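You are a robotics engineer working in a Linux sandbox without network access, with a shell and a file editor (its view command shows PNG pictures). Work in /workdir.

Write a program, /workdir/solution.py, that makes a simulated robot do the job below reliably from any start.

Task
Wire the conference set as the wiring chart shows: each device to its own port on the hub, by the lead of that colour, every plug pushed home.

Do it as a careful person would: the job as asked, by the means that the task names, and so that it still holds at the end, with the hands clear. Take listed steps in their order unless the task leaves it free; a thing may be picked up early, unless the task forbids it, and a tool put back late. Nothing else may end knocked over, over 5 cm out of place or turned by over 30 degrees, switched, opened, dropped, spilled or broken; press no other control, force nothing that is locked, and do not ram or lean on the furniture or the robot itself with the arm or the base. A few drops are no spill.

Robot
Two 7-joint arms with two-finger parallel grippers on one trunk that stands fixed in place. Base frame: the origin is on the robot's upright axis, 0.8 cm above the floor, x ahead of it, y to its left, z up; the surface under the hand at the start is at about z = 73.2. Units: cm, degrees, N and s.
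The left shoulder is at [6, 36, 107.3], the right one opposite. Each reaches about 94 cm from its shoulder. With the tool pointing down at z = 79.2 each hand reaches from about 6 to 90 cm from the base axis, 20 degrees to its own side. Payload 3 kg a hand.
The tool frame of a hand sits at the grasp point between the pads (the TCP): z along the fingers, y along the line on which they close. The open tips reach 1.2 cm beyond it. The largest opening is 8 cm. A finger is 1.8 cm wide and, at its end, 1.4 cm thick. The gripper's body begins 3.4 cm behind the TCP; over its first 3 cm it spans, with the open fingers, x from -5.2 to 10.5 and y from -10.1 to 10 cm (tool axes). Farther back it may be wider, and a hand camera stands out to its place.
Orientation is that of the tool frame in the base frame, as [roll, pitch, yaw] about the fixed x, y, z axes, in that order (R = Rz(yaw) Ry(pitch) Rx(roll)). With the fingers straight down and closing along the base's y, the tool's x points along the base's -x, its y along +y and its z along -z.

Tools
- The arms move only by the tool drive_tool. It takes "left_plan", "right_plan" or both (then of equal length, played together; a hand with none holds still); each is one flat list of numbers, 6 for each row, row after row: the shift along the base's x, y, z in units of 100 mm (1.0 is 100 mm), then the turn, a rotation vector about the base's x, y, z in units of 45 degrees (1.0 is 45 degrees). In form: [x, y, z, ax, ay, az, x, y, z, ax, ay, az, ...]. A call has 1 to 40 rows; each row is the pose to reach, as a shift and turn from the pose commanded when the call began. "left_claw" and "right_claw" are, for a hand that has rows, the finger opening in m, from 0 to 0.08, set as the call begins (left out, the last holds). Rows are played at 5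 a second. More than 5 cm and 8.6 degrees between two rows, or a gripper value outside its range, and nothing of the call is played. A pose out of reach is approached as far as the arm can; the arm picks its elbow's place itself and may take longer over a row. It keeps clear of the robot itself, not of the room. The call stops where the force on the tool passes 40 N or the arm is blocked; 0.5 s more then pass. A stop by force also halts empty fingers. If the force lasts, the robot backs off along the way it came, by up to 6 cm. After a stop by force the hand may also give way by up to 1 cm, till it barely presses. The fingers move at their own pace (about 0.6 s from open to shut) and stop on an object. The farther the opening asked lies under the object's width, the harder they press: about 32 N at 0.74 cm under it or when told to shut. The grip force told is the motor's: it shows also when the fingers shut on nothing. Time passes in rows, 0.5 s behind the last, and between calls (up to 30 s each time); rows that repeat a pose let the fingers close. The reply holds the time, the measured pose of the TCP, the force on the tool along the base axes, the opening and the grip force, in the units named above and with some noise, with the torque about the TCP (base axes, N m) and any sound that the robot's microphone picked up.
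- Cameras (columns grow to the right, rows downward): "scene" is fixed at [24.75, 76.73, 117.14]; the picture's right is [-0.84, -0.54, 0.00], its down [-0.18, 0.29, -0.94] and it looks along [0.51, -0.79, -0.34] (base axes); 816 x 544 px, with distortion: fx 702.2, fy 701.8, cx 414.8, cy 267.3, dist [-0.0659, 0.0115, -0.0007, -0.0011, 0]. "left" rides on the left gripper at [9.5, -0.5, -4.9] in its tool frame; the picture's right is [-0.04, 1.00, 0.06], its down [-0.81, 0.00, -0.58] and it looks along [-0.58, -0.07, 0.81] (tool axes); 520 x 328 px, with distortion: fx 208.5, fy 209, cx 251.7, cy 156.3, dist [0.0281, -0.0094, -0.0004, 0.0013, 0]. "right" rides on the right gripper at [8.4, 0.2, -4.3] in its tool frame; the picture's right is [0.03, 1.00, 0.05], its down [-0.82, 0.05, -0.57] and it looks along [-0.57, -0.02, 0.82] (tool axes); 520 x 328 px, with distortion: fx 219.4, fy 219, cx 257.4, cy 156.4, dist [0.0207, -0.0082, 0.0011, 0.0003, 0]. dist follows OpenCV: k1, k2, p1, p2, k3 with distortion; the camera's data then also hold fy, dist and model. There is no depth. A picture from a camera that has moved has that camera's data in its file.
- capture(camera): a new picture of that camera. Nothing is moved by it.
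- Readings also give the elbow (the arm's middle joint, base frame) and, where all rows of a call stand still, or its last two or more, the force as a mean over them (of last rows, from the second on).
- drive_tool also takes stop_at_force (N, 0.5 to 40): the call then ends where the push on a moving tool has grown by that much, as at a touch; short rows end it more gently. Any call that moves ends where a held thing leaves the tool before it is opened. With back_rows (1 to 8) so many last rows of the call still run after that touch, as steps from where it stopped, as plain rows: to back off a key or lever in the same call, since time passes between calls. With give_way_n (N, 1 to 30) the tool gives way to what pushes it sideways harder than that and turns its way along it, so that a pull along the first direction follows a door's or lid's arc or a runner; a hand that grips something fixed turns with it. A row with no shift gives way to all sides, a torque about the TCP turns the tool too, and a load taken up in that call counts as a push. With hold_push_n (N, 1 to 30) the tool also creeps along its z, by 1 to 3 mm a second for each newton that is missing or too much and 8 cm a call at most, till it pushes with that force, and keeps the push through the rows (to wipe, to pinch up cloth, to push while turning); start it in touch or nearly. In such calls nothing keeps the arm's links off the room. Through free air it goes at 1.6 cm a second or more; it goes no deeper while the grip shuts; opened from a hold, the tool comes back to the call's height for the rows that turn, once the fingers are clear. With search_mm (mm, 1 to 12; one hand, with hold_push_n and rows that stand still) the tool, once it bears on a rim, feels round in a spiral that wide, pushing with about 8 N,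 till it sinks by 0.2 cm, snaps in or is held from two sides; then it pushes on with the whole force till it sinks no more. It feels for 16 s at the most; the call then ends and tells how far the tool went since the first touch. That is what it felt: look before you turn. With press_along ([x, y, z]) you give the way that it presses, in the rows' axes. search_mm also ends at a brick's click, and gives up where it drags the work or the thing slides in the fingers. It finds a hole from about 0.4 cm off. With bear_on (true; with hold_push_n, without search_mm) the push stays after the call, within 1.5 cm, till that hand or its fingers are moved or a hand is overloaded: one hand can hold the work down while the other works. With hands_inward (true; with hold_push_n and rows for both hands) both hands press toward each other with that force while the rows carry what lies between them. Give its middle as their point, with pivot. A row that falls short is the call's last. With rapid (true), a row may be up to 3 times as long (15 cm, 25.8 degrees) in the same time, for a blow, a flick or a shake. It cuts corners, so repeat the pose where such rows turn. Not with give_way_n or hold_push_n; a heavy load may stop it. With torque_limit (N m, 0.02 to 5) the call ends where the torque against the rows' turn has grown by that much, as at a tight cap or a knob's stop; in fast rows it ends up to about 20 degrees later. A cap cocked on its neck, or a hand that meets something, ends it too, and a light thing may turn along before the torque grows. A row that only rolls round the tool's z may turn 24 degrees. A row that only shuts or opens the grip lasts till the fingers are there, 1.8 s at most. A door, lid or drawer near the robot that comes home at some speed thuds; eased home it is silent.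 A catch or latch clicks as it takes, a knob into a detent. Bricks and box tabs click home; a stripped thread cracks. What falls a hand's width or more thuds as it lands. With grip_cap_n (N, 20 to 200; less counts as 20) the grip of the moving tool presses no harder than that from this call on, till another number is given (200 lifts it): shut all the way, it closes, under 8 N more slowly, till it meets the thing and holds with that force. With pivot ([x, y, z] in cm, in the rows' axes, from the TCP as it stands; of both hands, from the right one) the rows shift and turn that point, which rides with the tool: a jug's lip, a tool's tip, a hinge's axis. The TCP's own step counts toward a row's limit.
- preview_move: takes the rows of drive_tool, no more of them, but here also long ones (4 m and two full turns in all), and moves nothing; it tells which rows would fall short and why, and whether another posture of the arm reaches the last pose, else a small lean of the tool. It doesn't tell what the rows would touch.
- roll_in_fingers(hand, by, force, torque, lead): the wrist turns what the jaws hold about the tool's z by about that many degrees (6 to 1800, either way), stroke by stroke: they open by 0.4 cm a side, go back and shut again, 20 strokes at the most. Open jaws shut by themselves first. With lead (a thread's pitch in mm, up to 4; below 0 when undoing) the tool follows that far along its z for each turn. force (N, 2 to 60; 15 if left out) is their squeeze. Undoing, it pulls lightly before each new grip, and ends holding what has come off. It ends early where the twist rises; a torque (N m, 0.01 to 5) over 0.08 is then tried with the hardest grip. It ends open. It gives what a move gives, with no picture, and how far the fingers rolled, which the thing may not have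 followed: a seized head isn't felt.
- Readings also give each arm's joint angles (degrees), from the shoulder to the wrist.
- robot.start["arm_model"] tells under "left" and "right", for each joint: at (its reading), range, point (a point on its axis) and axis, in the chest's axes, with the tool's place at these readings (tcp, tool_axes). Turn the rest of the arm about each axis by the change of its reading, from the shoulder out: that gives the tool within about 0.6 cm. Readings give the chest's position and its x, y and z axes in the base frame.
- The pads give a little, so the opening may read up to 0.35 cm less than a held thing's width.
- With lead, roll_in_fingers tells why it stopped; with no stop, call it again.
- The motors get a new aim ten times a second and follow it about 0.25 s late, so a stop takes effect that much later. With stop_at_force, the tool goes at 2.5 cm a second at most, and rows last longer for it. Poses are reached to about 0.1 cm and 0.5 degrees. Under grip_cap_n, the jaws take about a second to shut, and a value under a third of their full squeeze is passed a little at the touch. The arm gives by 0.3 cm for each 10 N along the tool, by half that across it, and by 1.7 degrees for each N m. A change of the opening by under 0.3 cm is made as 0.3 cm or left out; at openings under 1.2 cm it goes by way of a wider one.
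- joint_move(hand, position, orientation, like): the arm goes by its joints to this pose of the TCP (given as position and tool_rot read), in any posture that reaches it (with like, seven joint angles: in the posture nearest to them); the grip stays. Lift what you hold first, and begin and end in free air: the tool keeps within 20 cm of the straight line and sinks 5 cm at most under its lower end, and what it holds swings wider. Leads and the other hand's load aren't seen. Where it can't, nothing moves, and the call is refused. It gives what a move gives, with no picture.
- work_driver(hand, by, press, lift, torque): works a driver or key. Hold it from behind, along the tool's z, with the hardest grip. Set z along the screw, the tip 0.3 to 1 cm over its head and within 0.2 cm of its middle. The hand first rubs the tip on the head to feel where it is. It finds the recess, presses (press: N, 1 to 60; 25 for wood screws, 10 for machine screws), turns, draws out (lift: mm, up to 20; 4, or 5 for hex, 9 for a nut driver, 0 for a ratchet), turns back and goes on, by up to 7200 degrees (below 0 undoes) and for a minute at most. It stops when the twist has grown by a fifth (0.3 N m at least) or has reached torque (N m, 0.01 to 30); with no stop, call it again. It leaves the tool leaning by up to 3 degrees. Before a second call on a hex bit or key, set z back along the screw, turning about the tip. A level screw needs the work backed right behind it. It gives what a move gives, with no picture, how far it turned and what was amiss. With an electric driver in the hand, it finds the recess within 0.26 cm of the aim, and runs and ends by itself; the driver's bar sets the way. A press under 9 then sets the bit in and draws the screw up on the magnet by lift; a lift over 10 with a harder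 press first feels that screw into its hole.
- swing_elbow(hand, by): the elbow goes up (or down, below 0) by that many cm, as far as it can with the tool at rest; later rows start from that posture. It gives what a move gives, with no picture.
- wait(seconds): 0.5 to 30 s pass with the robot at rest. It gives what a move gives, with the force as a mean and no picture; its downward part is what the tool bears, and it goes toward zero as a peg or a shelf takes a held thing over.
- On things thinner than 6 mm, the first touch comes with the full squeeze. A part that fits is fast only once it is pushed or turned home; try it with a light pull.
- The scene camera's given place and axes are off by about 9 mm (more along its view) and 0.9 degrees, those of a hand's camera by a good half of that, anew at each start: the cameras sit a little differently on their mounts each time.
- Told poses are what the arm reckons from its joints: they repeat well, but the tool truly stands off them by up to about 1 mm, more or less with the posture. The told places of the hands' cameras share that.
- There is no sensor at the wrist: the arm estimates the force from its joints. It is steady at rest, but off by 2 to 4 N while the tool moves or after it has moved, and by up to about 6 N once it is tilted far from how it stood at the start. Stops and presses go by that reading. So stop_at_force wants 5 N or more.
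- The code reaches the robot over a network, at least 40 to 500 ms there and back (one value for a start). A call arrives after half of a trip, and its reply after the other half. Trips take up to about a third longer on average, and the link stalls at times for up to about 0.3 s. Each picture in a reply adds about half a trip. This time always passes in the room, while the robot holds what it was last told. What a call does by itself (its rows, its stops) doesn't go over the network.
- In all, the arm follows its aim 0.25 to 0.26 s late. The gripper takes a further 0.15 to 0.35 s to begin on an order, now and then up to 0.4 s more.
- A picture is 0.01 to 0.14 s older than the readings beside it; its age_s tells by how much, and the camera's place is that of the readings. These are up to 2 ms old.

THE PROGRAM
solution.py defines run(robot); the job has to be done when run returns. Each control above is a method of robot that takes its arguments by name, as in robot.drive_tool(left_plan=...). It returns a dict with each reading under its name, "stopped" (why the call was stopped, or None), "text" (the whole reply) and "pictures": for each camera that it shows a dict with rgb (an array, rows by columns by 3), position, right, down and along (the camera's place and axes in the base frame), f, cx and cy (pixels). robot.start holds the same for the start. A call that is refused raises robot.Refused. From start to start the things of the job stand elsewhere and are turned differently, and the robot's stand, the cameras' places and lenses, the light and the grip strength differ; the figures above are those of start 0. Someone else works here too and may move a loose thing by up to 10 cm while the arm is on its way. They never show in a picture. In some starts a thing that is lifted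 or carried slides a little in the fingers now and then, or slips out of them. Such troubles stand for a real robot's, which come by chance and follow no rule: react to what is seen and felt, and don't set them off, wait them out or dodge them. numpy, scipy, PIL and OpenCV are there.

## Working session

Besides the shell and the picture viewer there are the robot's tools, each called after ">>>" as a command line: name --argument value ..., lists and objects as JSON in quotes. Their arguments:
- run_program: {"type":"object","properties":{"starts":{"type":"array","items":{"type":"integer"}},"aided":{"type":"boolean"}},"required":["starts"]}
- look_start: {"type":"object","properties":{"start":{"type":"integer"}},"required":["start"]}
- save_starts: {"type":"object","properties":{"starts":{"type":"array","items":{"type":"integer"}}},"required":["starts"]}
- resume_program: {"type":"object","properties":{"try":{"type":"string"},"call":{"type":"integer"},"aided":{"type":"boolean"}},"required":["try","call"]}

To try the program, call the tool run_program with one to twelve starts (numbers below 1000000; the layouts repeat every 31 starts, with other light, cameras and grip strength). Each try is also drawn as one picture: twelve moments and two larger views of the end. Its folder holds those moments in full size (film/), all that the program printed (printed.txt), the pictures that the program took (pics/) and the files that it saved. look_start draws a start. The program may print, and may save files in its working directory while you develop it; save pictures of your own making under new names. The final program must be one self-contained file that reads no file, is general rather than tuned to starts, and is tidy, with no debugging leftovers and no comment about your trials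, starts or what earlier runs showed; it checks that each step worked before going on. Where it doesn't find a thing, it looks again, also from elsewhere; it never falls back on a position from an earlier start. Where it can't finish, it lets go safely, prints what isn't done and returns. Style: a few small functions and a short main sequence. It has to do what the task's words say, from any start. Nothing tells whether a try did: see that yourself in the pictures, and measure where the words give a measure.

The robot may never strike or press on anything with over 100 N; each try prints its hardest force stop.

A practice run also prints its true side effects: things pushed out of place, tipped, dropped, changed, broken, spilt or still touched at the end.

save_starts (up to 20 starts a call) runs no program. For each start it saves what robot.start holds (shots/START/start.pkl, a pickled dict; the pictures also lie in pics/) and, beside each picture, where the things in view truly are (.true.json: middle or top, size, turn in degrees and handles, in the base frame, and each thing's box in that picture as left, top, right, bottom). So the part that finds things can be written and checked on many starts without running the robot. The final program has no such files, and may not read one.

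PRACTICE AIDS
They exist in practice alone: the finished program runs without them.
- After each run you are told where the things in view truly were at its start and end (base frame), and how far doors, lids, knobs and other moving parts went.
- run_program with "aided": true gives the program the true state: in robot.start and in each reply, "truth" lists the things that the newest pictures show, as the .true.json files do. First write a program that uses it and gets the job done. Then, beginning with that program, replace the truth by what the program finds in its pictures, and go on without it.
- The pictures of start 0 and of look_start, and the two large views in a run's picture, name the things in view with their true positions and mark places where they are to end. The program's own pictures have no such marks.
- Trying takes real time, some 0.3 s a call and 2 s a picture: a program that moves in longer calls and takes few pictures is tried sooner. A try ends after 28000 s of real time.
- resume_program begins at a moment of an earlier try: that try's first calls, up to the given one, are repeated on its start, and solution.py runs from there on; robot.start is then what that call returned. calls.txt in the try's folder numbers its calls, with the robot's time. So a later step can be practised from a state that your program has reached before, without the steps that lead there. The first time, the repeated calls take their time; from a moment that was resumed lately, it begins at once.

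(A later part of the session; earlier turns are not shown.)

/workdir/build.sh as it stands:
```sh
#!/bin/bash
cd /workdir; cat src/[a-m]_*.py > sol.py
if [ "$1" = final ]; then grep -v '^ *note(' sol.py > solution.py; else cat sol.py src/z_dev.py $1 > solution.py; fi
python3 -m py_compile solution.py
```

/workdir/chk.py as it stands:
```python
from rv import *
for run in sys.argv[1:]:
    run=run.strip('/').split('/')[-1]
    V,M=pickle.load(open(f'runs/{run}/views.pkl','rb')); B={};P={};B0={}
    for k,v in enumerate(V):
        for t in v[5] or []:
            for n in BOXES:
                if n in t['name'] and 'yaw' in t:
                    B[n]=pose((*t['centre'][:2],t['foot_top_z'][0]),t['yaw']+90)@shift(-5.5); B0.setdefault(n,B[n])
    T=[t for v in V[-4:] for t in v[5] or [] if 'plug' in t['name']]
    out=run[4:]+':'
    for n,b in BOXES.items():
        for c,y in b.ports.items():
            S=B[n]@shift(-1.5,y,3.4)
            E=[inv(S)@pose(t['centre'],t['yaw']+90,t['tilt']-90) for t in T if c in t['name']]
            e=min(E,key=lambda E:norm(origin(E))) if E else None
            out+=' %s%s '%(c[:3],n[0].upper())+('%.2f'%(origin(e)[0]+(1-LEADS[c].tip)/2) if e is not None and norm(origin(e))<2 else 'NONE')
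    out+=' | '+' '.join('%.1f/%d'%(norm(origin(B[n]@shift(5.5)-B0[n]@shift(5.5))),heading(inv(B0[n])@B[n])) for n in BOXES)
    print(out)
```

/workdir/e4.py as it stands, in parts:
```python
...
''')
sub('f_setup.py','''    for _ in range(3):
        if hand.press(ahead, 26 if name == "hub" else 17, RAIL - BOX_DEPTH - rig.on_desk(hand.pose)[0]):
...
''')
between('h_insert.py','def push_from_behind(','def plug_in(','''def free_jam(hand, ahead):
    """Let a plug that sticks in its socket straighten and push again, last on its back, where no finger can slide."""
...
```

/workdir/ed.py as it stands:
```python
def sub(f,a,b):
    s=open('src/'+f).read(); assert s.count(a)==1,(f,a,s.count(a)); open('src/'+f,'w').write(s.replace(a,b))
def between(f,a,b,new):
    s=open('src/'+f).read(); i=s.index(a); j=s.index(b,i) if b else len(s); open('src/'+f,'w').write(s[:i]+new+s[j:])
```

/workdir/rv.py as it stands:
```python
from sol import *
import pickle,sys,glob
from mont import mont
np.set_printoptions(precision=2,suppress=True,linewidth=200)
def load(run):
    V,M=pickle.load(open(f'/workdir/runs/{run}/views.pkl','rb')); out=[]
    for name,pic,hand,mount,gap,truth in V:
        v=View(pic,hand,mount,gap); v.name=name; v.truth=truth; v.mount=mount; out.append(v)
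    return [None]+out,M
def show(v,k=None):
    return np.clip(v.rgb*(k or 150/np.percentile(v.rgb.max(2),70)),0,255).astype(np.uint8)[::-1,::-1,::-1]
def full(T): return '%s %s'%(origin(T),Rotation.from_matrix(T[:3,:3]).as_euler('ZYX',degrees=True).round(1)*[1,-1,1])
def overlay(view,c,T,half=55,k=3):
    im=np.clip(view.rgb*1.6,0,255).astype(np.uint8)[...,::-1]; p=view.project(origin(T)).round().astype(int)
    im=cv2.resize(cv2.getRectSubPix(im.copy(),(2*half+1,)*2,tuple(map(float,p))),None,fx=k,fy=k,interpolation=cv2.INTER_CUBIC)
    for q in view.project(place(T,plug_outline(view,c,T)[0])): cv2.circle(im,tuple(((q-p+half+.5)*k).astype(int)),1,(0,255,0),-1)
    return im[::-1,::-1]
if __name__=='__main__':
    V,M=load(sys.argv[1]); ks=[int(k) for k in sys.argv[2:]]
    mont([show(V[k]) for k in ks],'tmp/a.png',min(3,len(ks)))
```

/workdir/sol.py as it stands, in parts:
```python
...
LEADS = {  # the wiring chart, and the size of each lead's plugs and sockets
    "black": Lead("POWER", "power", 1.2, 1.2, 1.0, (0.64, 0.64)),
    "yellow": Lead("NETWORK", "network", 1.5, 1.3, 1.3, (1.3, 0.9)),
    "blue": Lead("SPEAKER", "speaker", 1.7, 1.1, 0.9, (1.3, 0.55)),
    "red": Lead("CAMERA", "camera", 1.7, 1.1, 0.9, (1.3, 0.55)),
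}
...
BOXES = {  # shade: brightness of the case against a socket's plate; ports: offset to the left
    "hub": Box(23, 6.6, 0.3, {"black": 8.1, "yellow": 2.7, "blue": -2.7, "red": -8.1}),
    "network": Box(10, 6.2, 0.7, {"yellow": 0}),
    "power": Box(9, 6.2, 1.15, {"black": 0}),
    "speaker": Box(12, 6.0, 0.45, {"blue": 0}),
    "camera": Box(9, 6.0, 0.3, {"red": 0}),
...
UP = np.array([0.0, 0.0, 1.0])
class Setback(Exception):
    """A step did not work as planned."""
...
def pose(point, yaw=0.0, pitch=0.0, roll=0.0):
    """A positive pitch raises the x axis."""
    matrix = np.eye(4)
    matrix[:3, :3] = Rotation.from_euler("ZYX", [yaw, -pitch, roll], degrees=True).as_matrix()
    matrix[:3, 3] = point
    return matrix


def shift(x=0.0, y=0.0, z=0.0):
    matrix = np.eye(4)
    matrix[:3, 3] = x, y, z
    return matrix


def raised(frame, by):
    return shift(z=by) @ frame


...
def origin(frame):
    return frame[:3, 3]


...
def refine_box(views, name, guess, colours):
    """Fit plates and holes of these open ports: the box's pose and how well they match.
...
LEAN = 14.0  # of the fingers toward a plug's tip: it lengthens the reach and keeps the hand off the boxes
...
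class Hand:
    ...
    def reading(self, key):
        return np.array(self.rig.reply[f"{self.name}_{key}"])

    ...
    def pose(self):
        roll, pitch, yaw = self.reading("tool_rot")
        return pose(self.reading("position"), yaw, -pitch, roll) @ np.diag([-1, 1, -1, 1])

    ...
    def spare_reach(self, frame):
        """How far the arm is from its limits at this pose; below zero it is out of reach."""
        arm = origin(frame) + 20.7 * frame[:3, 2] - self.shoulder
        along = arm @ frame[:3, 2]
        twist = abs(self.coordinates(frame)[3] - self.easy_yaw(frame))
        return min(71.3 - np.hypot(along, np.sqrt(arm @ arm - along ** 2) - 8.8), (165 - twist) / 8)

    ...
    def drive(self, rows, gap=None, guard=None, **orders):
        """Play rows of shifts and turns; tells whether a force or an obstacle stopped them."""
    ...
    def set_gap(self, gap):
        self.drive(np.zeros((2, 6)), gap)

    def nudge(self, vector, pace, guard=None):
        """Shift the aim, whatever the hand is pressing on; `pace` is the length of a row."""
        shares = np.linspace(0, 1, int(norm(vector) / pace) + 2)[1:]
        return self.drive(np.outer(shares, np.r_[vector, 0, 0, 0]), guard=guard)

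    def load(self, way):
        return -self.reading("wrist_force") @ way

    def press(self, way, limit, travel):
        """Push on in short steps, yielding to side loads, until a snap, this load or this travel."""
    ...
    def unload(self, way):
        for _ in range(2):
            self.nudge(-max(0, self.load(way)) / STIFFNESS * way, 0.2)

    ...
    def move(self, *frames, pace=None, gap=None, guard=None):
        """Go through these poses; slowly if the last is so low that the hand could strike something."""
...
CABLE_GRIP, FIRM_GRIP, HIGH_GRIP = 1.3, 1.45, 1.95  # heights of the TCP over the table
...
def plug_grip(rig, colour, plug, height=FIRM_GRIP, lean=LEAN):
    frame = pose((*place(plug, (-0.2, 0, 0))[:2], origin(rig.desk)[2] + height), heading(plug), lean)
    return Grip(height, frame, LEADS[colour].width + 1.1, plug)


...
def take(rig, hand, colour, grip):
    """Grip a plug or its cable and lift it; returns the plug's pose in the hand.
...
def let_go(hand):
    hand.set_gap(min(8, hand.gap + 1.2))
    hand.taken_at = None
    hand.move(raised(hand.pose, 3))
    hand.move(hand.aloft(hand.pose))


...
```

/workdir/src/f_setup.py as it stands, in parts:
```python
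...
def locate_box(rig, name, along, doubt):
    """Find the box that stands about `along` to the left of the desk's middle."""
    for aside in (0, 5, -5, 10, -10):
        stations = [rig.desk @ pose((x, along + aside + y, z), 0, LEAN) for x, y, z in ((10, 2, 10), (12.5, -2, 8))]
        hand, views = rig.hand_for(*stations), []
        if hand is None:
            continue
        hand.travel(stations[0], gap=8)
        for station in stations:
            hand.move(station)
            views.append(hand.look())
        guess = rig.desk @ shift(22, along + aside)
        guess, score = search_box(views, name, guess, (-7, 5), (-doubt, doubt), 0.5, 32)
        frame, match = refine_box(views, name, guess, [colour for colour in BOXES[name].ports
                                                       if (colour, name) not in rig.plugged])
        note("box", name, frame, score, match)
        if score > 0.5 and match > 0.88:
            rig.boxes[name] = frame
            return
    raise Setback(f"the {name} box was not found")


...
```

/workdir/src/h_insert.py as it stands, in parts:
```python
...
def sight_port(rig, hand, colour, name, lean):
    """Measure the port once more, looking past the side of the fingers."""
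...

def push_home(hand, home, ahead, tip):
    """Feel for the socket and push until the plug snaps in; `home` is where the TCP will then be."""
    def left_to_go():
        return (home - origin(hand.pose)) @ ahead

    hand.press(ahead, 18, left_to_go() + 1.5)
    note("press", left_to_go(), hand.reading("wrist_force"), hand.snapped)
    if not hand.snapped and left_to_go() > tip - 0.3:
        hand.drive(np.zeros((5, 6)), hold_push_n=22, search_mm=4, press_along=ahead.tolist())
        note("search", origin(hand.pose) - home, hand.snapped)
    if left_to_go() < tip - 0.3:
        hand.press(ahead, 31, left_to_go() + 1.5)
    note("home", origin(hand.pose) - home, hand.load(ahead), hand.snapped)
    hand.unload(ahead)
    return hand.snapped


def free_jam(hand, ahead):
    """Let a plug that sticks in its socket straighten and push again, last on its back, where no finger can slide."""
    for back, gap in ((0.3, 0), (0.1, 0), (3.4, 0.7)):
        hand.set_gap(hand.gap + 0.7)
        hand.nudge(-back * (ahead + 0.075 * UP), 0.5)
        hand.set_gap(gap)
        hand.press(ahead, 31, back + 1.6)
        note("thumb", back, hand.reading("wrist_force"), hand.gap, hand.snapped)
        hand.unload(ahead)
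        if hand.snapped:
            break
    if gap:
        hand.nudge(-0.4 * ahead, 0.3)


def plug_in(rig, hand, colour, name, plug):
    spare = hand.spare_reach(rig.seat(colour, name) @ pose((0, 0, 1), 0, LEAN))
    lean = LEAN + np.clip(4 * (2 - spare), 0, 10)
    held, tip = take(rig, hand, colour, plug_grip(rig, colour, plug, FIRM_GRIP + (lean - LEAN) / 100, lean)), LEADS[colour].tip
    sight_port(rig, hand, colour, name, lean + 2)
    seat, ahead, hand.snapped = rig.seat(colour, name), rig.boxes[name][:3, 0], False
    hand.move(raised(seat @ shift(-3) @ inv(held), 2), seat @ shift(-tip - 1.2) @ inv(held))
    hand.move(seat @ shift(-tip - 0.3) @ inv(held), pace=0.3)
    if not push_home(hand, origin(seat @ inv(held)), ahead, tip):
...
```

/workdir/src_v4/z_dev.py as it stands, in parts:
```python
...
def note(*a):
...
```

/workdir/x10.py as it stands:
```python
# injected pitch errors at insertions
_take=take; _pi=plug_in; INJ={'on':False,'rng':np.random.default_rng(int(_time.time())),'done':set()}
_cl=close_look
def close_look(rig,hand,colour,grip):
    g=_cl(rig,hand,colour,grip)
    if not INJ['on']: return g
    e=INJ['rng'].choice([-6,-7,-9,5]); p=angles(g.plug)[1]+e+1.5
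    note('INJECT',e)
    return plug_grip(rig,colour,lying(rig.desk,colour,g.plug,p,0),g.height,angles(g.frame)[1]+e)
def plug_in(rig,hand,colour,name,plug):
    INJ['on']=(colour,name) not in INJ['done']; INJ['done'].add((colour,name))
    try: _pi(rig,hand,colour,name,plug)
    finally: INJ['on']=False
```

```bash
cd /workdir && cat > e5.py <<'EOF'
from ed import *
sub('f_setup.py','''    for aside in (0, 5, -5, 10, -10):
        stations = [rig.desk @ pose((x, along + aside + y, z), 0, LEAN) for x, y, z in ((10, 2, 10), (12.5, -2, 8))]
''','''    ports = {colour: y for colour, y in BOXES[name].ports.items() if (colour, name) not in rig.plugged}
    for aside in (0, 5, -5, 10, -10):
        guess, middle = rig.desk @ shift(22, along + aside), np.mean(list(ports.values()))
        stations = [guess @ pose((x, middle + y, z), 0, LEAN) for x, y, z in ((-12, 2, 10), (-9.5, -2, 8))]
''')
sub('f_setup.py','''        guess = rig.desk @ shift(22, along + aside)
''','')
sub('f_setup.py','''refine_box(views, name, guess, [colour for colour in BOXES[name].ports
                                                       if (colour, name) not in rig.plugged])''','refine_box(views, name, guess, ports)')
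between('h_insert.py','def push_home(',None,'''def push_home(hand, home, ahead, tip):
    """Feel for the socket and push until the plug snaps in; `home` is where the TCP will then be."""
    def left_to_go():
        return (home - origin(hand.pose)) @ ahead

    hand.snapped = False
    hand.press(ahead, 18, left_to_go() + 1.5)
    note("press", left_to_go(), hand.reading("wrist_force"), hand.snapped)
    if not hand.snapped and left_to_go() > tip - 0.3:
        hand.drive(np.zeros((5, 6)), hold_push_n=22, search_mm=4, press_along=ahead.tolist())
        note("search", origin(hand.pose) - home, hand.snapped)
    if left_to_go() < tip - 0.3:
        hand.press(ahead, 31, left_to_go() + 1.5)
    note("home", origin(hand.pose) - home, hand.load(ahead), hand.snapped)
    hand.unload(ahead)
    return hand.snapped


def free_jam(hand, home, ahead, width):
    """Let a plug that sticks in its socket straighten and push again, once on its back, where no finger can slide."""
    for back, gap in ((0.9, 0), (0.8, 0), (3.9, 0.7), (0.6, 0)):
        hand.set_gap(width + 0.8)
        hand.nudge(home - back * (ahead + 0.06 * UP) - origin(hand.pose), 0.4, guard=10)
        hand.set_gap(gap)
        hand.press(ahead, 31, back + 1)
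        note("thumb", back, origin(hand.pose) - home, hand.gap, hand.snapped)
        hand.unload(ahead)
        if gap:
            hand.nudge(-0.4 * ahead, 0.3)
        if hand.snapped:
            break
    return hand.snapped


def withdraw(hand, ahead, tip, force):
    """Take the plug back from its port; False if it sticks against this force."""
    if hand.nudge(-(tip + 0.7) * ahead, 0.15, guard=force) or hand.nudge(-0.7 * UP, 0.1, guard=6):
        return False
    hand.move(raised(hand.pose, 2.5) @ shift(-1.5))
    return True


def plug_in(rig, hand, colour, name, plug):
    lead, spare = LEADS[colour], hand.spare_reach(rig.seat(colour, name) @ pose((0, 0, 1), 0, LEAN))
    lean = LEAN + np.clip(4 * (2 - spare), 0, 10)
    held = take(rig, hand, colour, plug_grip(rig, colour, plug, FIRM_GRIP + (lean - LEAN) / 100, lean))
    sight_port(rig, hand, colour, name, lean + 2)
    seat = rig.seat(colour, name)
    home, ahead = origin(seat @ inv(held)), seat[:3, 0]
    hand.move(raised(seat @ shift(-3) @ inv(held), 2), seat @ shift(-lead.tip - 1.2) @ inv(held))
    hand.move(seat @ shift(-lead.tip - 0.3) @ inv(held), pace=0.3)
    if not push_home(hand, home, ahead, lead.tip):
        if withdraw(hand, ahead, lead.tip, 10):
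            rig.doubted.add(name)
            raise Setback(f"the {colour} plug missed its socket in the {name} box")
        rig.plugged[colour, name] = False
        if not free_jam(hand, home, ahead, lead.width) and withdraw(hand, ahead, lead.tip, 30):
            del rig.plugged[colour, name]
            raise Setback(f"the {colour} plug jammed in the {name} box")
    rig.plugged[colour, name] = hand.snapped
    let_go(hand)
''')
EOF
python3 e5.py; sed -i "s/default_rng(int(_time.time()))/default_rng(int(__import__('re').search(r'start(\\\\d+)',__import__('os').getcwd()).group(1)))/; s/e=INJ\['rng'\].choice(\[-6,-7,-9,5\])/e=INJ['rng'].choice([-8,-9,-11,7])/" x10.py; cat >> x10.py <<'EOF'
for _c in ('blue','red'): pass
_w=wire
def wire(rig,colour):
    if colour in('black','yellow'): _w(rig,colour)
def report(rig): print(rig.plugged)
EOF
grep rng x10.py; ./build.sh x10.py
```

```text
_take=take; _pi=plug_in; INJ={'on':False,'rng':np.random.default_rng(int(__import__('re').search(r'start(\d+)',__import__('os').getcwd()).group(1))),'done':set()}
    e=INJ['rng'].choice([-8,-9,-11,7]); p=angles(g.plug)[1]+e+1.5
```

>>> run_program --starts '[51,49,110,71]' --aided true

```text
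start 51: the program ran to its end; ended at 1280 s after 758 calls; force stops 5, the hardest at 62 N; side effects: none; picture: runs/038_start51/film.png
truly, at the start (base frame, cm): yellow lead middle [69.5, -38.3, 75.2]; yellow plug middle [70.3, -20.6, 75.6], turned -7.0 degrees; yellow plug middle [66.2, -55.6, 75.6], turned 173.0 degrees; black lead middle [67.7, 16.0, 75.2]; black plug middle [69.6, 33.5, 75.5], turned -13.0 degrees; black plug middle [61.7, -0.5, 75.5], turned 167.0 degrees; red lead middle [78.5, 10.9, 75.2]; red plug middle [79.8, 28.4, 75.5], turned -11.0 degrees; red plug middle [73.2, -5.8, 75.5], turned 169.0 degrees; blue lead middle [66.4, -24.3, 75.2]; blue plug middle [69.5, -6.9, 75.5], turned -12.0 degrees; blue plug middle [62.2, -41.0, 75.5], turned 168.0 degrees; camera stand middle [76.9, -44.8, 82.1], turned -87.0 degrees; speakerphone middle [81.0, -31.7, 77.9], turned -101.0 degrees; network box middle [87.2, 8.6, 78.0], turned -107.0 degrees; power unit middle [89.5, 22.5, 78.0], turned -85.0 degrees
truly, at the end (base frame, cm): yellow lead middle [72.1, 2.2, 76.4]; yellow plug middle [78.7, -8.3, 78.3], turned -101.0 degrees; yellow plug middle [82.3, 9.5, 78.3], turned -101.0 degrees; black lead middle [75.6, 11.8, 76.7]; black plug middle [84.9, 23.7, 78.3], turned -101.0 degrees; black plug middle [79.6, -2.9, 78.3], turned -102.0 degrees; red lead middle [55.9, -25.6, 75.2]; red plug middle [53.4, -42.9, 75.5], turned 157.0 degrees; red plug middle [61.6, -9.5, 75.5], turned -17.0 degrees; blue lead middle [59.9, -41.2, 75.2]; blue plug middle [56.6, -58.4, 75.5], turned 165.0 degrees; blue plug middle [64.3, -24.7, 75.5], turned -13.0 degrees; camera stand middle [78.5, -44.8, 82.1], turned -101.0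 degrees; speakerphone middle [81.1, -31.7, 77.9], turned -101.0 degrees
setback: the black plug jammed in the hub box
{('black', 'hub'): True, ('black', 'power'): True, ('yellow', 'hub'): True, ('yellow', 'network'): True}

start 49: the program ran to its end; ended at 1081 s after 686 calls; force stops 1, the hardest at 48 N; side effects: none; picture: runs/038_start49/film.png
truly, at the start (base frame, cm): yellow lead middle [73.9, -6.3, 75.0]; yellow plug middle [67.2, 10.1, 75.4], turned 16.0 degrees; yellow plug middle [76.7, -23.9, 75.4], turned -164.0 degrees; black lead middle [58.5, 29.0, 75.0]; black plug middle [55.8, 46.4, 75.4], turned 2.0 degrees; black plug middle [57.0, 11.5, 75.4], turned -178.0 degrees; red lead middle [62.0, 43.3, 75.0]; red plug middle [56.8, 60.1, 75.3], turned 10.0 degrees; red plug middle [63.1, 25.8, 75.3], turned -170.0 degrees; blue lead middle [67.3, -7.6, 75.0]; blue plug middle [62.5, 9.3, 75.3], turned 9.0 degrees; blue plug middle [67.9, -25.1, 75.3], turned -171.0 degrees; network box middle [72.8, 38.2, 77.9], turned -77.0 degrees; power unit middle [69.0, 49.5, 77.9], turned -79.0 degrees; conference hub middle [75.3, 19.4, 78.1], turned -73.0 degrees
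truly, at the end (base frame, cm): yellow lead middle [60.3, 27.1, 76.3]; yellow plug middle [67.8, 37.0, 78.1], turned -77.0 degrees; yellow plug middle [71.5, 21.3, 78.2], turned -77.0 degrees; black lead middle [59.0, 35.5, 75.9]; black plug middle [70.0, 26.6, 78.1], turned -80.0 degrees; black plug middle [63.4, 48.3, 77.8], turned -78.0 degrees; red lead middle [56.7, 1.7, 75.0]; red plug middle [62.6, -14.6, 75.4], turned -168.0 degrees; red plug middle [53.3, 18.9, 75.4], turned 27.0 degrees; blue lead middle [66.8, -7.6, 75.0]; blue plug middle [59.2, 7.8, 75.3], turned 27.0 degrees; blue plug middle [67.9, -25.1, 75.3], turned -171.0 degrees; power unit middle [70.7, 49.9, 77.9], turned -77.0 degrees; network box middle [74.6, 38.6, 77.9], turned -77.0 degrees
{('black', 'hub'): True, ('black', 'power'): False, ('yellow', 'hub'): True, ('yellow', 'network'): True}

start 110: the program ran to its end; ended at 1092 s after 601 calls; force stops 1, the hardest at 40 N; side effects: none; picture: runs/038_start110/film.png
truly, at the start (base frame, cm): yellow lead middle [63.9, 5.8, 73.5]; yellow plug middle [55.4, 21.4, 73.9], turned 22.0 degrees; yellow plug middle [68.5, -11.4, 73.9], turned -158.0 degrees; black lead middle [61.1, 51.0, 73.6]; black plug middle [66.8, 67.9, 73.8], turned -7.0 degrees; black plug middle [62.4, 33.2, 73.8], turned 173.0 degrees; red lead middle [59.5, 39.1, 73.5]; red plug middle [50.9, 54.4, 73.8], turned 23.0 degrees; red plug middle [64.4, 22.2, 73.8], turned -157.0 degrees; blue lead middle [64.4, -4.5, 73.6]; blue plug middle [61.2, 12.7, 73.9], turned 5.0 degrees; blue plug middle [62.9, -22.1, 73.8], turned -177.0 degrees; speakerphone middle [80.2, 1.5, 76.2], turned -88.0 degrees; camera stand middle [80.9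, -13.0, 80.4], turned -85.0 degrees; network box middle [76.4, 40.9, 76.3], turned -86.0 degrees
truly, at the end (base frame, cm): yellow lead middle [62.3, 31.3, 74.8]; yellow plug middle [71.2, 40.5, 76.6], turned -86.0 degrees; yellow plug middle [72.7, 23.8, 76.6], turned -85.0 degrees; black lead middle [63.7, 43.7, 75.0]; black plug middle [69.4, 59.0, 76.6], turned -84.0 degrees; black plug middle [71.9, 29.3, 76.6], turned -88.0 degrees; red lead middle [55.8, -9.8, 73.6]; red plug middle [59.7, -26.3, 74.0], turned -170.0 degrees; red plug middle [56.8, 7.3, 73.8], turned 2.0 degrees; blue lead middle [63.6, -4.7, 73.5]; blue plug middle [60.4, 12.7, 73.8], turned 2.0 degrees; blue plug middle [62.9, -22.1, 73.8], turned -177.0 degrees; power unit middle [76.5, 59.6, 76.3], turned -85.0 degrees; network box middle [78.1, 41.0, 76.3], turned -85.0 degrees
setback: the black plug missed its socket in the hub box
{('black', 'hub'): True, ('black', 'power'): True, ('yellow', 'hub'): True, ('yellow', 'network'): True}

start 71: the program ran to its end; ended at 1023 s after 613 calls; force stops 1, the hardest at 40 N; side effects: none; picture: runs/038_start71/film.png
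truly, at the start (base frame, cm): yellow lead middle [58.4, -1.7, 74.6]; yellow plug middle [54.0, 15.6, 75.0], turned 8.0 degrees; yellow plug middle [58.7, -19.4, 75.0], turned -172.0 degrees; black lead middle [62.8, 36.4, 74.6]; black plug middle [59.0, 53.6, 75.0], turned 6.0 degrees; black plug middle [62.4, 18.8, 75.0], turned -174.0 degrees; red lead middle [67.2, 40.8, 74.6]; red plug middle [62.6, 57.8, 74.9], turned 9.0 degrees; red plug middle [67.8, 23.3, 74.9], turned -171.0 degrees; blue lead middle [71.2, -2.2, 74.6]; blue plug middle [71.8, 15.3, 74.9], turned -9.0 degrees; blue plug middle [66.5, -19.2, 74.9], turned 171.0 degrees; camera stand middle [82.2, -21.7, 81.6], turned -95.0 degrees; speakerphone middle [80.6, -5.7, 77.4], turned -83.0 degrees; conference hub middle [80.7, 17.3, 77.7], turned -89.0 degrees; network box middle [78.2, 38.3, 77.5], turned -88.0 degrees
truly, at the end (base frame, cm): yellow lead middle [64.8, 28.4, 75.9]; yellow plug middle [74.2, 19.6, 77.7], turned -88.0 degrees; yellow plug middle [73.1, 38.1, 77.7], turned -87.0 degrees; black lead middle [65.2, 37.9, 75.7]; black plug middle [70.5, 51.8, 77.3], turned -87.0 degrees; black plug middle [73.6, 25.0, 77.7], turned -88.0 degrees; red lead middle [67.4, -16.1, 75.1]; red plug middle [64.6, 0.7, 75.0], turned 4.0 degrees; red plug middle [67.4, -33.3, 74.9], turned -166.0 degrees; blue lead middle [71.2, -2.2, 74.6]; blue plug middle [71.8, 15.3, 74.9], turned -9.0 degrees; blue plug middle [66.5, -19.2, 74.9], turned 171.0 degrees; power unit middle [78.0, 52.3, 77.5], turned -87.0 degrees; network box middle [80.0, 38.4, 77.5], turned -87.0 degrees; camera stand middle [83.3, -21.9, 81.6], turned -87.0 degrees
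{('black', 'hub'): True, ('black', 'power'): False, ('yellow', 'hub'): True, ('yellow', 'network'): True}
```

```bash
cd /workdir; cat > ins.sh <<'EOF'
for r in runs/$1*; do echo $r; grep -E "INJECT|port |press|search|home|stuck|thumb|EVENT|SETBACK" $r/log.txt | sed -E 's/port (\w+).*/\1/; s/^ *[0-9]+ #[0-9]+ //; s/ +/ /g; s/False/F/; s/True/T/; s/\(the readings.*//; s/; the commanded.*//' | tr '\n' ' ' | sed 's/INJECT/\n/g'; echo; done
EOF
python3 chk.py runs/038_* | sed 's/ blu. NONE red. NONE//g'; bash ins.sh 038
```

```text
start110: blaH -0.11 yelH 0.06 yelN -0.07 blaP -0.13 | 0.1/0 1.7/0 2.2/3 1.2/3 1.7/0
start49: blaH -0.13 yelH -0.02 yelN -0.14 blaP -0.47 | 3.6/-3 1.8/0 1.7/2 1.6/0 2.0/9
start51: blaH -0.09 yelH -0.10 yelN 0.03 blaP -0.04 | 3.5/0 1.8/6 2.3/-15 0.1/0 1.6/-13
start71: blaH -0.18 yelH -0.01 yelN -0.06 blaP -0.52 | 0.5/2 1.8/1 0.8/-5 1.8/-3 1.1/7
runs/038_start110
EVENT [] stopped in row 2 (left hand): the force on the tool passed its limit at 40 N  
 -11 hub press 0.28 [-19.5 -0.8 0.7] F home [ 0.65 0.06 -0.18] 31.69 F SETBACK the black plug missed its socket in the hub box hub press 0.07 [-7.9 0.3 -1.5] T home [-0.06 -0.03 -0.1 ] 7.85 T 
 7 power press 0.86 [-20.2 -1.7 1.5] F search [-0.19 0.12 0.15] F home [-0.03 0.14 0.15] 16.23 T 
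 -11 hub press 0.97 [-18.7 0.1 0.2] F home [-0.53 -0.05 -0.23] 32.04 F thumb 0.90 [-0.02 -0.03 -0.04] 1.43 T 
 -11 network press 0.76 [-18.6 -1.8 0.5] F home [-0.64 -0.08 -0.09] 33.44 F thumb 0.90 [ 0.69 0.02 -0.08] 1.44 F thumb 0.80 [ 0.46 0.05 -0. ] 1.43 T 
runs/038_start49

 -8 hub press 0.19 [-21.2 -2.6 1.4] F home [ 0.73 0.12 -0.18] 32.52 F thumb 0.90 [ 0.73 0.18 -0.13] 1.09 F thumb 0.80 [-0.05 0.01 0.3 ] 1.06 T 
 -9 power press 0.49 [-18.5 -3.7 0.8] F home [-0.12 0.01 -0.21] 31.57 F thumb 0.90 [0.67 0.19 0.06] 1.04 F EVENT [] stopped in row 1 (left hand): the force on the tool passed its limit at 48 N  thumb 0.80 [0.7 0.15 0.98] 0.00 F thumb 3.90 [-2.6 -0.63 -0.17] 0.64 F thumb 0.60 [ 0.67 0.17 -0.04] 1.06 F 
 7 hub press 0.62 [-19.3 -4. 2.5] F home [-0.02 -0.13 0.02] 22.89 T 
 -11 network press 0.82 [-19. -1.5 -0.8] F home [-0.72 -0.17 -0.23] 34.58 F thumb 0.90 [0.67 0.16 0.14] 1.43 F thumb 0.80 [0.24 0.07 0.14] 1.43 T 
runs/038_start51

 -9 hub press 0.40 [-19.1 -0.4 0.8] F home [ 0.68 -0.1 -0.13] 33.58 F EVENT [] stopped in row 2 (right hand): the force on the tool passed its limit at 62 N  EVENT [] stopped in row 2 (right hand): the force on the tool passed its limit at 45 N  thumb 0.90 [ 0.61 0.04 -0.36] 1.05 F thumb 0.80 [ 0.63 -0.05 0.07] 1.05 F thumb 3.90 [-2.55 0.56 -0.46] 0.84 F EVENT [] stopped in row 2 (right hand): the held thing left the tool EVENT [] stopped in row 2 (right hand): the force on the tool passed its limit at 40 N  EVENT [] stopped in row 2 (right hand): the force on the tool passed its limit at 40 N  EVENT [] stopped in row 2 (right hand): the force on the tool passed its limit at 42 N  thumb 0.60 [ 0.67 -0.08 0.03] 1.05 F SETBACK the black plug jammed in the hub box hub press 0.07 [-10.3 1.3 -1.6] T home [-0.06 0.06 0.01] 10.36 T 
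 7 power press 0.88 [-19.1 2.1 3.5] F search [ 0.08 -0.02 0.21] T home [ 0.08 -0.02 0.21] 2.61 T 
 7 hub press 1.36 [-19.7 1.2 3.5] F search [-0.41 -0.02 0.37] F home [-0.38 -0.01 0.38] 31.25 F thumb 0.90 [-0.25 -0.1 -0.08] 1.43 T 
 -9 network press 1.19 [-17.7 3.9 1. ] F search [-1.1 -0.14 0.1 ] F home [-1.1 -0.14 0.1 ] 12.39 F thumb 0.90 [ 0.63 -0.2 -0.28] 1.49 T 
runs/038_start71
EVENT [] stopped in row 2 (right hand): the force on the tool passed its limit at 40 N  
 7 hub press 0.74 [-18.7 0.3 4.8] F search [-0.13 -0.06 0.31] F home [ 0.11 -0.04 0.21] 17.24 T 
 -9 power press 0.52 [-19.2 -0.7 0.7] F home [-0.34 -0.03 -0.2 ] 31.35 F thumb 0.90 [ 0.27 0.01 -0.14] 1.06 F thumb 0.80 [ 0.05 -0.04 0.15] 1.04 F EVENT [] stopped in row 1 (left hand): the held thing left the tool thumb 3.90 [0.71 0.03 0.89] 0.68 F thumb 0.60 [ 0.21 -0.02 -0.05] 1.04 F 
 -9 hub press 0.86 [-19.3 0.7 0.6] F home [-0.77 -0.08 -0.23] 33.22 F thumb 0.90 [-0.04 -0.08 0.01] 1.43 T 
 -11 network press 0.80 [-20.6 -0.9 1.6] F home [-0.78 0. -0.18] 34.86 F thumb 0.90 [0.71 0. 0.11] 1.43 F thumb 0.80 [0.09 0.04 0.24] 1.41 T 
```

```bash
cd /workdir && cat > e6.py <<'EOF'
from ed import *
between('h_insert.py','def free_jam(','def withdraw(','''def free_jam(hand, home, ahead, width):
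    """Grip a plug that sticks in its socket anew, raise its sagging end and push again.

    One of the pushes is on its back, where the fingers cannot slide.
    """
    for back, gap, rise in ((0.9, 0, 0.15), (0.8, 0, 0.45), (3.9, 0.7, 0), (0.7, 0, 0.6)):
        hand.set_gap(width + 0.8)
        hand.nudge(home - back * ahead - 0.15 * UP - origin(hand.pose), 0.4, guard=10)
        hand.set_gap(gap)
        hand.nudge(rise * UP, 0.1, guard=10)
        hand.press(ahead, 31, back + (0.8 if gap else 0.3))
        note("thumb", back, origin(hand.pose) - home, hand.reading("wrist_force"), hand.gap, hand.snapped)
        hand.unload(ahead)
        if gap:
            hand.nudge(-0.4 * ahead, 0.3)
        if hand.snapped:
            break
    return hand.snapped


''')
sub('h_insert.py','back + (0.8 if gap else 0.3))','min(back + 0.3, 2.5))')
EOF
python3 e6.py; sed -i "s/choice(\[-8,-9,-11,7\])/choice([-8,-9,-10])/; s/if colour in('black','yellow')/if colour in('black',)/" x10.py; ./build.sh x10.py
```

```text
(no output)
```

>>> run_program --starts '[51,49,110,71]' --aided true

```text
start 51: the program ran to its end; ended at 742 s after 478 calls; force stops 2, the hardest at 40 N; side effects: none; picture: runs/039_start51/film.png
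truly, at the start (base frame, cm): yellow lead middle [69.5, -38.3, 75.2]; yellow plug middle [70.3, -20.6, 75.6], turned -7.0 degrees; yellow plug middle [66.2, -55.6, 75.6], turned 173.0 degrees; black lead middle [67.7, 16.0, 75.2]; black plug middle [69.6, 33.5, 75.5], turned -13.0 degrees; black plug middle [61.7, -0.5, 75.5], turned 167.0 degrees; red lead middle [78.5, 10.9, 75.2]; red plug middle [79.8, 28.4, 75.5], turned -11.0 degrees; red plug middle [73.2, -5.8, 75.5], turned 169.0 degrees; blue lead middle [66.4, -24.3, 75.2]; blue plug middle [69.5, -6.9, 75.5], turned -12.0 degrees; blue plug middle [62.2, -41.0, 75.5], turned 168.0 degrees; camera stand middle [76.9, -44.8, 82.1], turned -87.0 degrees; speakerphone middle [81.0, -31.7, 77.9], turned -101.0 degrees; network box middle [87.2, 8.6, 78.0], turned -107.0 degrees; power unit middle [89.5, 22.5, 78.0], turned -85.0 degrees
truly, at the end (base frame, cm): yellow lead middle [69.5, -38.3, 75.2]; yellow plug middle [70.3, -20.6, 75.6], turned -7.0 degrees; yellow plug middle [66.2, -55.6, 75.6], turned 173.0 degrees; black lead middle [75.3, 11.8, 76.5]; black plug middle [84.8, 23.6, 78.2], turned -101.0 degrees; black plug middle [79.6, -2.7, 78.2], turned -103.0 degrees; red lead middle [55.7, -25.5, 75.2]; red plug middle [53.5, -42.5, 75.5], turned 160.0 degrees; red plug middle [61.3, -9.5, 75.5], turned -16.0 degrees; blue lead middle [66.4, -24.3, 75.2]; blue plug middle [69.5, -6.9, 75.5], turned -12.0 degrees; blue plug middle [62.2, -41.0, 75.5], turned 168.0 degrees; camera stand middle [78.5, -44.8, 82.1], turned -101.0 degrees; speakerphone middle [81.1, -31.7, 77.9], turned -101.0 degrees
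{('black', 'hub'): True, ('black', 'power'): True}

start 49: the program ran to its end; ended at 799 s after 517 calls; force stops 0; side effects: none; picture: runs/039_start49/film.png
truly, at the start (base frame, cm): yellow lead middle [73.9, -6.3, 75.0]; yellow plug middle [67.2, 10.1, 75.4], turned 16.0 degrees; yellow plug middle [76.7, -23.9, 75.4], turned -164.0 degrees; black lead middle [58.5, 29.0, 75.0]; black plug middle [55.8, 46.4, 75.4], turned 2.0 degrees; black plug middle [57.0, 11.5, 75.4], turned -178.0 degrees; red lead middle [62.0, 43.3, 75.0]; red plug middle [56.8, 60.1, 75.3], turned 10.0 degrees; red plug middle [63.1, 25.8, 75.3], turned -170.0 degrees; blue lead middle [67.3, -7.6, 75.0]; blue plug middle [62.5, 9.3, 75.3], turned 9.0 degrees; blue plug middle [67.9, -25.1, 75.3], turned -171.0 degrees; network box middle [72.8, 38.2, 77.9], turned -77.0 degrees; power unit middle [69.0, 49.5, 77.9], turned -79.0 degrees; conference hub middle [75.3, 19.4, 78.1], turned -73.0 degrees
truly, at the end (base frame, cm): yellow lead middle [73.9, -6.3, 75.0]; yellow plug middle [67.2, 10.1, 75.4], turned 16.0 degrees; yellow plug middle [76.7, -23.9, 75.4], turned -164.0 degrees; black lead middle [59.8, 35.7, 76.1]; black plug middle [70.0, 26.6, 78.1], turned -79.0 degrees; black plug middle [65.1, 48.5, 78.1], turned -77.0 degrees; red lead middle [56.7, 1.6, 75.1]; red plug middle [62.6, -14.8, 75.4], turned -167.0 degrees; red plug middle [53.4, 19.0, 75.3], turned 23.0 degrees; blue lead middle [67.3, -7.6, 75.0]; blue plug middle [62.5, 9.3, 75.3], turned 9.0 degrees; blue plug middle [67.9, -25.1, 75.3], turned -171.0 degrees; power unit middle [72.0, 50.1, 77.9], turned -77.0 degrees; network box middle [74.6, 38.6, 77.9], turned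 -77.0 degrees
setback: the black plug missed its socket in the hub box
{('black', 'hub'): True, ('black', 'power'): True}

start 110: the program ran to its end; ended at 871 s after 509 calls; force stops 0; side effects: none; picture: runs/039_start110/film.png
truly, at the start (base frame, cm): yellow lead middle [63.9, 5.8, 73.5]; yellow plug middle [55.4, 21.4, 73.9], turned 22.0 degrees; yellow plug middle [68.5, -11.4, 73.9], turned -158.0 degrees; black lead middle [61.1, 51.0, 73.6]; black plug middle [66.8, 67.9, 73.8], turned -7.0 degrees; black plug middle [62.4, 33.2, 73.8], turned 173.0 degrees; red lead middle [59.5, 39.1, 73.5]; red plug middle [50.9, 54.4, 73.8], turned 23.0 degrees; red plug middle [64.4, 22.2, 73.8], turned -157.0 degrees; blue lead middle [64.4, -4.5, 73.6]; blue plug middle [61.2, 12.7, 73.9], turned 5.0 degrees; blue plug middle [62.9, -22.1, 73.8], turned -177.0 degrees; speakerphone middle [80.2, 1.5, 76.2], turned -88.0 degrees; camera stand middle [80.9, -13.0, 80.4], turned -85.0 degrees; network box middle [76.4, 40.9, 76.3], turned -86.0 degrees
truly, at the end (base frame, cm): yellow lead middle [63.9, 5.8, 73.5]; yellow plug middle [55.4, 21.4, 73.9], turned 23.0 degrees; yellow plug middle [68.5, -11.4, 73.9], turned -158.0 degrees; black lead middle [63.7, 43.5, 75.1]; black plug middle [69.4, 58.8, 76.5], turned -85.0 degrees; black plug middle [72.0, 29.3, 76.6], turned -86.0 degrees; red lead middle [56.2, -8.2, 73.6]; red plug middle [59.8, -24.8, 74.0], turned -174.0 degrees; red plug middle [54.7, 8.9, 73.8], turned 18.0 degrees; blue lead middle [64.4, -4.5, 73.6]; blue plug middle [61.2, 12.7, 73.9], turned 5.0 degrees; blue plug middle [63.0, -22.1, 73.8], turned -177.0 degrees; power unit middle [76.6, 59.4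, 76.3], turned -85.0 degrees; network box middle [78.1, 41.0, 76.3], turned -85.0 degrees
setback: the black plug missed its socket in the hub box
setback: the black plug missed its socket in the power box
{('black', 'hub'): True, ('black', 'power'): True}

start 71: the program ran to its end; ended at 699 s after 429 calls; force stops 1, the hardest at 40 N; side effects: none; picture: runs/039_start71/film.png
truly, at the start (base frame, cm): yellow lead middle [58.4, -1.7, 74.6]; yellow plug middle [54.0, 15.6, 75.0], turned 8.0 degrees; yellow plug middle [58.7, -19.4, 75.0], turned -172.0 degrees; black lead middle [62.8, 36.4, 74.6]; black plug middle [59.0, 53.6, 75.0], turned 6.0 degrees; black plug middle [62.4, 18.8, 75.0], turned -174.0 degrees; red lead middle [67.2, 40.8, 74.6]; red plug middle [62.6, 57.8, 74.9], turned 9.0 degrees; red plug middle [67.8, 23.3, 74.9], turned -171.0 degrees; blue lead middle [71.2, -2.2, 74.6]; blue plug middle [71.8, 15.3, 74.9], turned -9.0 degrees; blue plug middle [66.5, -19.2, 74.9], turned 171.0 degrees; camera stand middle [82.2, -21.7, 81.6], turned -95.0 degrees; speakerphone middle [80.6, -5.7, 77.4], turned -83.0 degrees; conference hub middle [80.7, 17.3, 77.7], turned -89.0 degrees; network box middle [78.2, 38.3, 77.5], turned -88.0 degrees
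truly, at the end (base frame, cm): yellow lead middle [58.4, -1.7, 74.6]; yellow plug middle [54.0, 15.5, 75.0], turned 8.0 degrees; yellow plug middle [58.7, -19.4, 75.0], turned -172.0 degrees; black lead middle [66.0, 38.1, 76.0]; black plug middle [72.1, 52.0, 77.6], turned -87.0 degrees; black plug middle [73.7, 25.0, 77.7], turned -88.0 degrees; red lead middle [67.4, -16.4, 75.1]; red plug middle [64.7, 0.5, 75.0], turned 4.0 degrees; red plug middle [67.4, -33.6, 74.9], turned -166.0 degrees; blue lead middle [71.2, -2.2, 74.6]; blue plug middle [71.8, 15.3, 74.9], turned -9.0 degrees; blue plug middle [66.5, -19.2, 74.9], turned 171.0 degrees; power unit middle [79.2, 52.4, 77.5], turned -87.0 degrees; network box middle [80.0, 38.4, 77.5], turned -87.0 degrees; camera stand middle [83.3, -21.8, 81.6], turned -87.0 degrees
{('black', 'hub'): True, ('black', 'power'): True}
```

```bash
cd /workdir; bash ins.sh 039
```

```text
runs/039_start110

 -9 hub press 0.25 [-21.7 -1.1 1.4] F home [ 0.71 0.05 -0.24] 33.85 F SETBACK the black plug missed its socket in the hub box hub press -0.06 [-7.7 -1.1 -1.5] T home [ 0.06 -0. -0.12] 7.77 T 
 -10 power press 0.54 [-19.1 -3.2 -0.6] F home [ 0.7 0.02 -0.45] 32.27 F SETBACK the black plug missed its socket in the power box power press 0.00 [-17. -2.8 0.2] T home [ 0. -0.06 -0.01] 17.18 T 
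runs/039_start49

 -8 hub press 0.19 [-21.1 -3.2 1.9] F home [-0.04 -0.06 -0.14] 31.25 F SETBACK the black plug missed its socket in the hub box hub press 0.08 [-9.2 -1. -1.6] T home [-0.07 -0.07 -0.05] 9.19 T 
 -9 power press 0.48 [-18.2 -4.6 0.5] F home [ 0.66 0.17 -0.26] 33.83 F thumb 0.90 [ 0.29 0.04 -0.18] [-7.9 -2.9 -4. ] 1.04 F thumb 0.80 [0.47 0.09 0.02] [-27.8 -5.9 0.5] 1.06 F thumb 3.90 [-2.56 -0.65 -0.22] [-30.9 -8.1 2.3] 0.73 F thumb 0.70 [-0.23 -0.08 0.12] [-15.2 -3.2 -4.9] 1.09 T 
runs/039_start51
EVENT [] stopped in row 2 (left hand): the force on the tool passed its limit at 40 N  EVENT [] stopped in row 2 (right hand): the force on the tool passed its limit at 40 N  
 -9 hub press 0.48 [-19.8 -1.5 -0.3] F home [ 0.71 -0.16 -0.17] 31.94 F thumb 0.90 [ 0.16 0.02 -0.24] [-23.4 -3.3 1.9] 1.08 F thumb 0.80 [-0.08 0.03 0.24] [-16.3 2.2 -1.9] 1.05 T 
 -10 power press 0.30 [-18.9 3.4 0.3] F home [-0.05 0.09 -0.14] 31.02 F thumb 0.90 [ 0.54 0.02 -0.28] [-10.8 0.5 -2.4] 1.08 F thumb 0.80 [ 0.43 -0.07 0.33] [-23.3 4.5 0. ] 1.05 T 
runs/039_start71
EVENT [] stopped in row 2 (left hand): the force on the tool passed its limit at 40 N  
 -10 hub press 0.18 [-24.4 -0.3 2.3] F home [-0.16 -0.02 -0.14] 32.36 F thumb 0.90 [ 0.3 0.07 -0.08] [-17.9 0.3 0.2] 1.06 T 
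 -8 power press 0.34 [-21.7 -1.6 2.3] F home [-0.24 0.03 -0.15] 31.26 F thumb 0.90 [-0.16 0.02 -0.15] [-31.2 -2.3 3.8] 1.06 F thumb 0.80 [0.07 0. 0.26] [-25.2 -2.3 -0.8] 1.04 T 
```

```bash
cd /workdir && cp -r src src_v5 && ./build.sh final && wc -l solution.py && awk 'length>120{print FILENAME": "FNR": "length}' solution.py | wc -l; awk 'length>120{print FNR": "$0}' solution.py; python3 -m pyflakes solution.py 2>&1 | head; cat src/b_camera.py
```

```text
1285 solution.py
5
425:         return np.any([mask & ~shiny | patches(mask, 2.5) for other, mask in self.masks.items() if other != colour], axis=0)
681:             rows = [np.r_[origin(frame - start), Rotation.from_matrix((frame @ inv(start))[:3, :3]).as_rotvec(degrees=True)]
969:     spots, grips = free_spots(rig, colour, plug), itertools.chain(body_grips(rig, colour, plug), cable_grips(rig, colour, plug))
1201:             if hoist(rig, other, lambda head, tail: look_up(nuisance, np.linspace(head, tail, 35)).sum() + 0.01 * abs(head[1])):
1216:     return next((hand for hand in port_hands(rig, colour, name) for grip in firm if hand.spare_reach(grip.frame) > 0), None)
python3.13: No module named pyflakes
# ---------------------------------------------------------------- cameras

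def told_pose(picture):
    matrix = shift(*picture["position"])
    axes = np.column_stack([picture["right"], picture["down"], picture["along"]])
    matrix[:3, :3] = Rotation.from_matrix(axes).as_matrix()
    return matrix


class View:
    """An undistorted picture of a hand camera; `seen` marks what the fingers leave free."""

    def __init__(self, picture, hand, mount, gap):
        self.picture, self.hand, self.gap = picture, hand, gap
        self.camera = hand @ mount
        self.lens = np.array([[picture["f"], 0, picture["cx"]],
                              [0, picture.get("fy", picture["f"]), picture["cy"]], [0, 0, 1]])
        self.projection = self.lens @ inv(self.camera)[:3]
        rgb = np.asarray(picture["rgb"], np.uint8)
        maps = cv2.initUndistortRectifyMap(self.lens, np.array(picture.get("dist", [0.0] * 5)), None,
                                           self.lens, rgb.shape[1::-1], cv2.CV_32FC1)
        self.rgb = cv2.remap(rgb, *maps, cv2.INTER_CUBIC, borderMode=cv2.BORDER_REPLICATE).astype(np.float32)
        self.grey = self.rgb.mean(2)
        self.seen = cv2.remap(np.ones_like(self.grey), *maps, cv2.INTER_NEAREST)
        for side in (1, -1):
            for part in (corners((-1, 1), (-0.05, 1.5), (-1.05, 0.7)),
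                         np.r_[corners((-1, 1), (0.7, 1.5), 0.4), corners((-1.2, 1.2), (0.9, 3), (2.2, 4))]):
                self.cover(self.seen, place(hand, (part + (0, gap / 2, 0)) * (1, side, 1)))
        self.cover(self.seen, place(hand, corners((-2, 2), (-10, 10), (3.3, 6))))

    def project(self, points):
        image = place(self.projection, points)
        return (image[..., :2] / np.maximum(image[..., 2:], 0.5)).astype(np.float32)

    def sample(self, image, points):
        return cv2.remap(image, self.project(points), None, cv2.INTER_LINEAR)

    def cover(self, mask, points):
        """Clear the mask where the convex body with these corners shows."""
        cv2.fillConvexPoly(mask, cv2.convexHull(self.project(points).round().astype(np.int32)), 0)


def matched_rays(views):
    """Features seen in two views each: both views' numbers and both rays in camera axes."""
    sift, found, pairs = cv2.SIFT_create(contrastThreshold=0.02, enable_precise_upscale=True), [], []
    for view in views:
        mask = cv2.erode(view.seen, disc(5)).astype(np.uint8)
        points, looks = sift.detectAndCompute(view.grey.astype(np.uint8), mask)
        rays = np.array([(*point.pt, 1) for point in points]).reshape(-1, 3) @ inv(view.lens).T
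        found.append((rays / norm(rays, axis=1, keepdims=True), looks))
    for i, j in itertools.combinations([k for k in range(len(views)) if len(found[k][0]) > 1], 2):
        for best, second in cv2.BFMatcher().knnMatch(found[i][1], found[j][1], 2):
            if best.distance < 0.75 * second.distance:
                pairs.append((i, j, found[i][0][best.queryIdx], found[j][0][best.trainIdx]))
    if len(pairs) < 50:
        raise Setback("too little is in view to calibrate a camera")
    return map(np.array, zip(*pairs))


def steepest_rise(positions, profile):
    slope = np.gradient(profile)
    near = abs(positions - positions[slope.argmax()]) < 0.12
    return np.average(positions, weights=near * np.maximum(slope - 0.4 * slope.max(), 1e-9))


def pad_corners(views):
    """The pads' outer lower corners in the hand frame, and the pixels at which they show."""
    view, still = views[0], np.sort([view.grey for view in views], axis=0)[-3:].mean(0)
    span, points, pixels = steps(-0.25, 0.25, 0.01), [], []
    pattern = np.pad(np.zeros((14, 28), np.float32), ((0, 7), (7, 0)), constant_values=1)
    for side in (1, -1):
        corner = np.array([-0.9, side * (view.gap / 2 + 0.92), -0.94])
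        around = corner + lattice(0, side * steps(-2.4, 2.05, 0.05), steps(-2.05, 3.1, 0.05))
        patch = view.sample(np.log((still + 5) / np.median(still)), place(view.hand, around))
        match = cv2.matchTemplate(np.minimum(patch, -0.4), pattern, cv2.TM_CCOEFF)
        rough = around[14:, 7:][np.unravel_index(match.argmax(), match.shape)]
        across = lattice(0, side * span, steps(0.4, 1.0, 0.05))
        down = lattice(0, side * steps(-0.65, -0.25, 0.05), -span)
        out = steepest_rise(span, view.sample(still, place(view.hand, rough + across)).mean(1))
        low = steepest_rise(span, view.sample(still, place(view.hand, rough + down)).mean(0))
        points.append(corner)
        pixels.append(view.project(place(view.hand, rough + (0, side * out, -low))))
    return np.array(points), np.array(pixels)


def fit_mount(views):
    """The camera's true pose on its hand, from features of the room and from the finger pads."""
    first, second, rays_a, rays_b = matched_rays(views)
    hands = np.array([view.hand for view in views])
    told = inv(views[0].hand) @ views[0].camera

    def mount(x):
        return told @ pose(x[:3], *x[3:])

    def ray_misses(x):
        cameras = hands @ mount(x)
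        a = np.einsum("nij,nj->ni", cameras[first, :3, :3], rays_a)
        b = np.einsum("nij,nj->ni", cameras[second, :3, :3], rays_b)
        base = cameras[second, :3, 3] - cameras[first, :3, 3]
        scale = np.hypot(norm(np.cross(base, a), axis=1), norm(np.cross(base, b), axis=1))
        return views[0].lens[0, 0] * (np.cross(base, a) * b).sum(1) / (scale + 1e-9)

    def pad_misses(x):
        image = place(views[0].lens @ inv(mount(x))[:3], pads)
        miss = image[:, :2] / image[:, 2:] - pixels
        return np.r_[8 * miss.mean(0), 2 * (miss[0] - miss[1])]

    def misses(x):
        return np.r_[weight * ray_misses(x), pad_misses(x), x]

    x = np.zeros(6)
    for tolerances in ((8, 5, 3, 2), (1.5, 1, 0.6, 0.6, 0.6)):
        pads, pixels = pad_corners([View(view.picture, view.hand, mount(x), view.gap) for view in views])
        for tolerance in tolerances:
            weight = 1 / (1 + (ray_misses(x) / tolerance) ** 2)
            x = least_squares(misses, x).x
    return mount(x)
```

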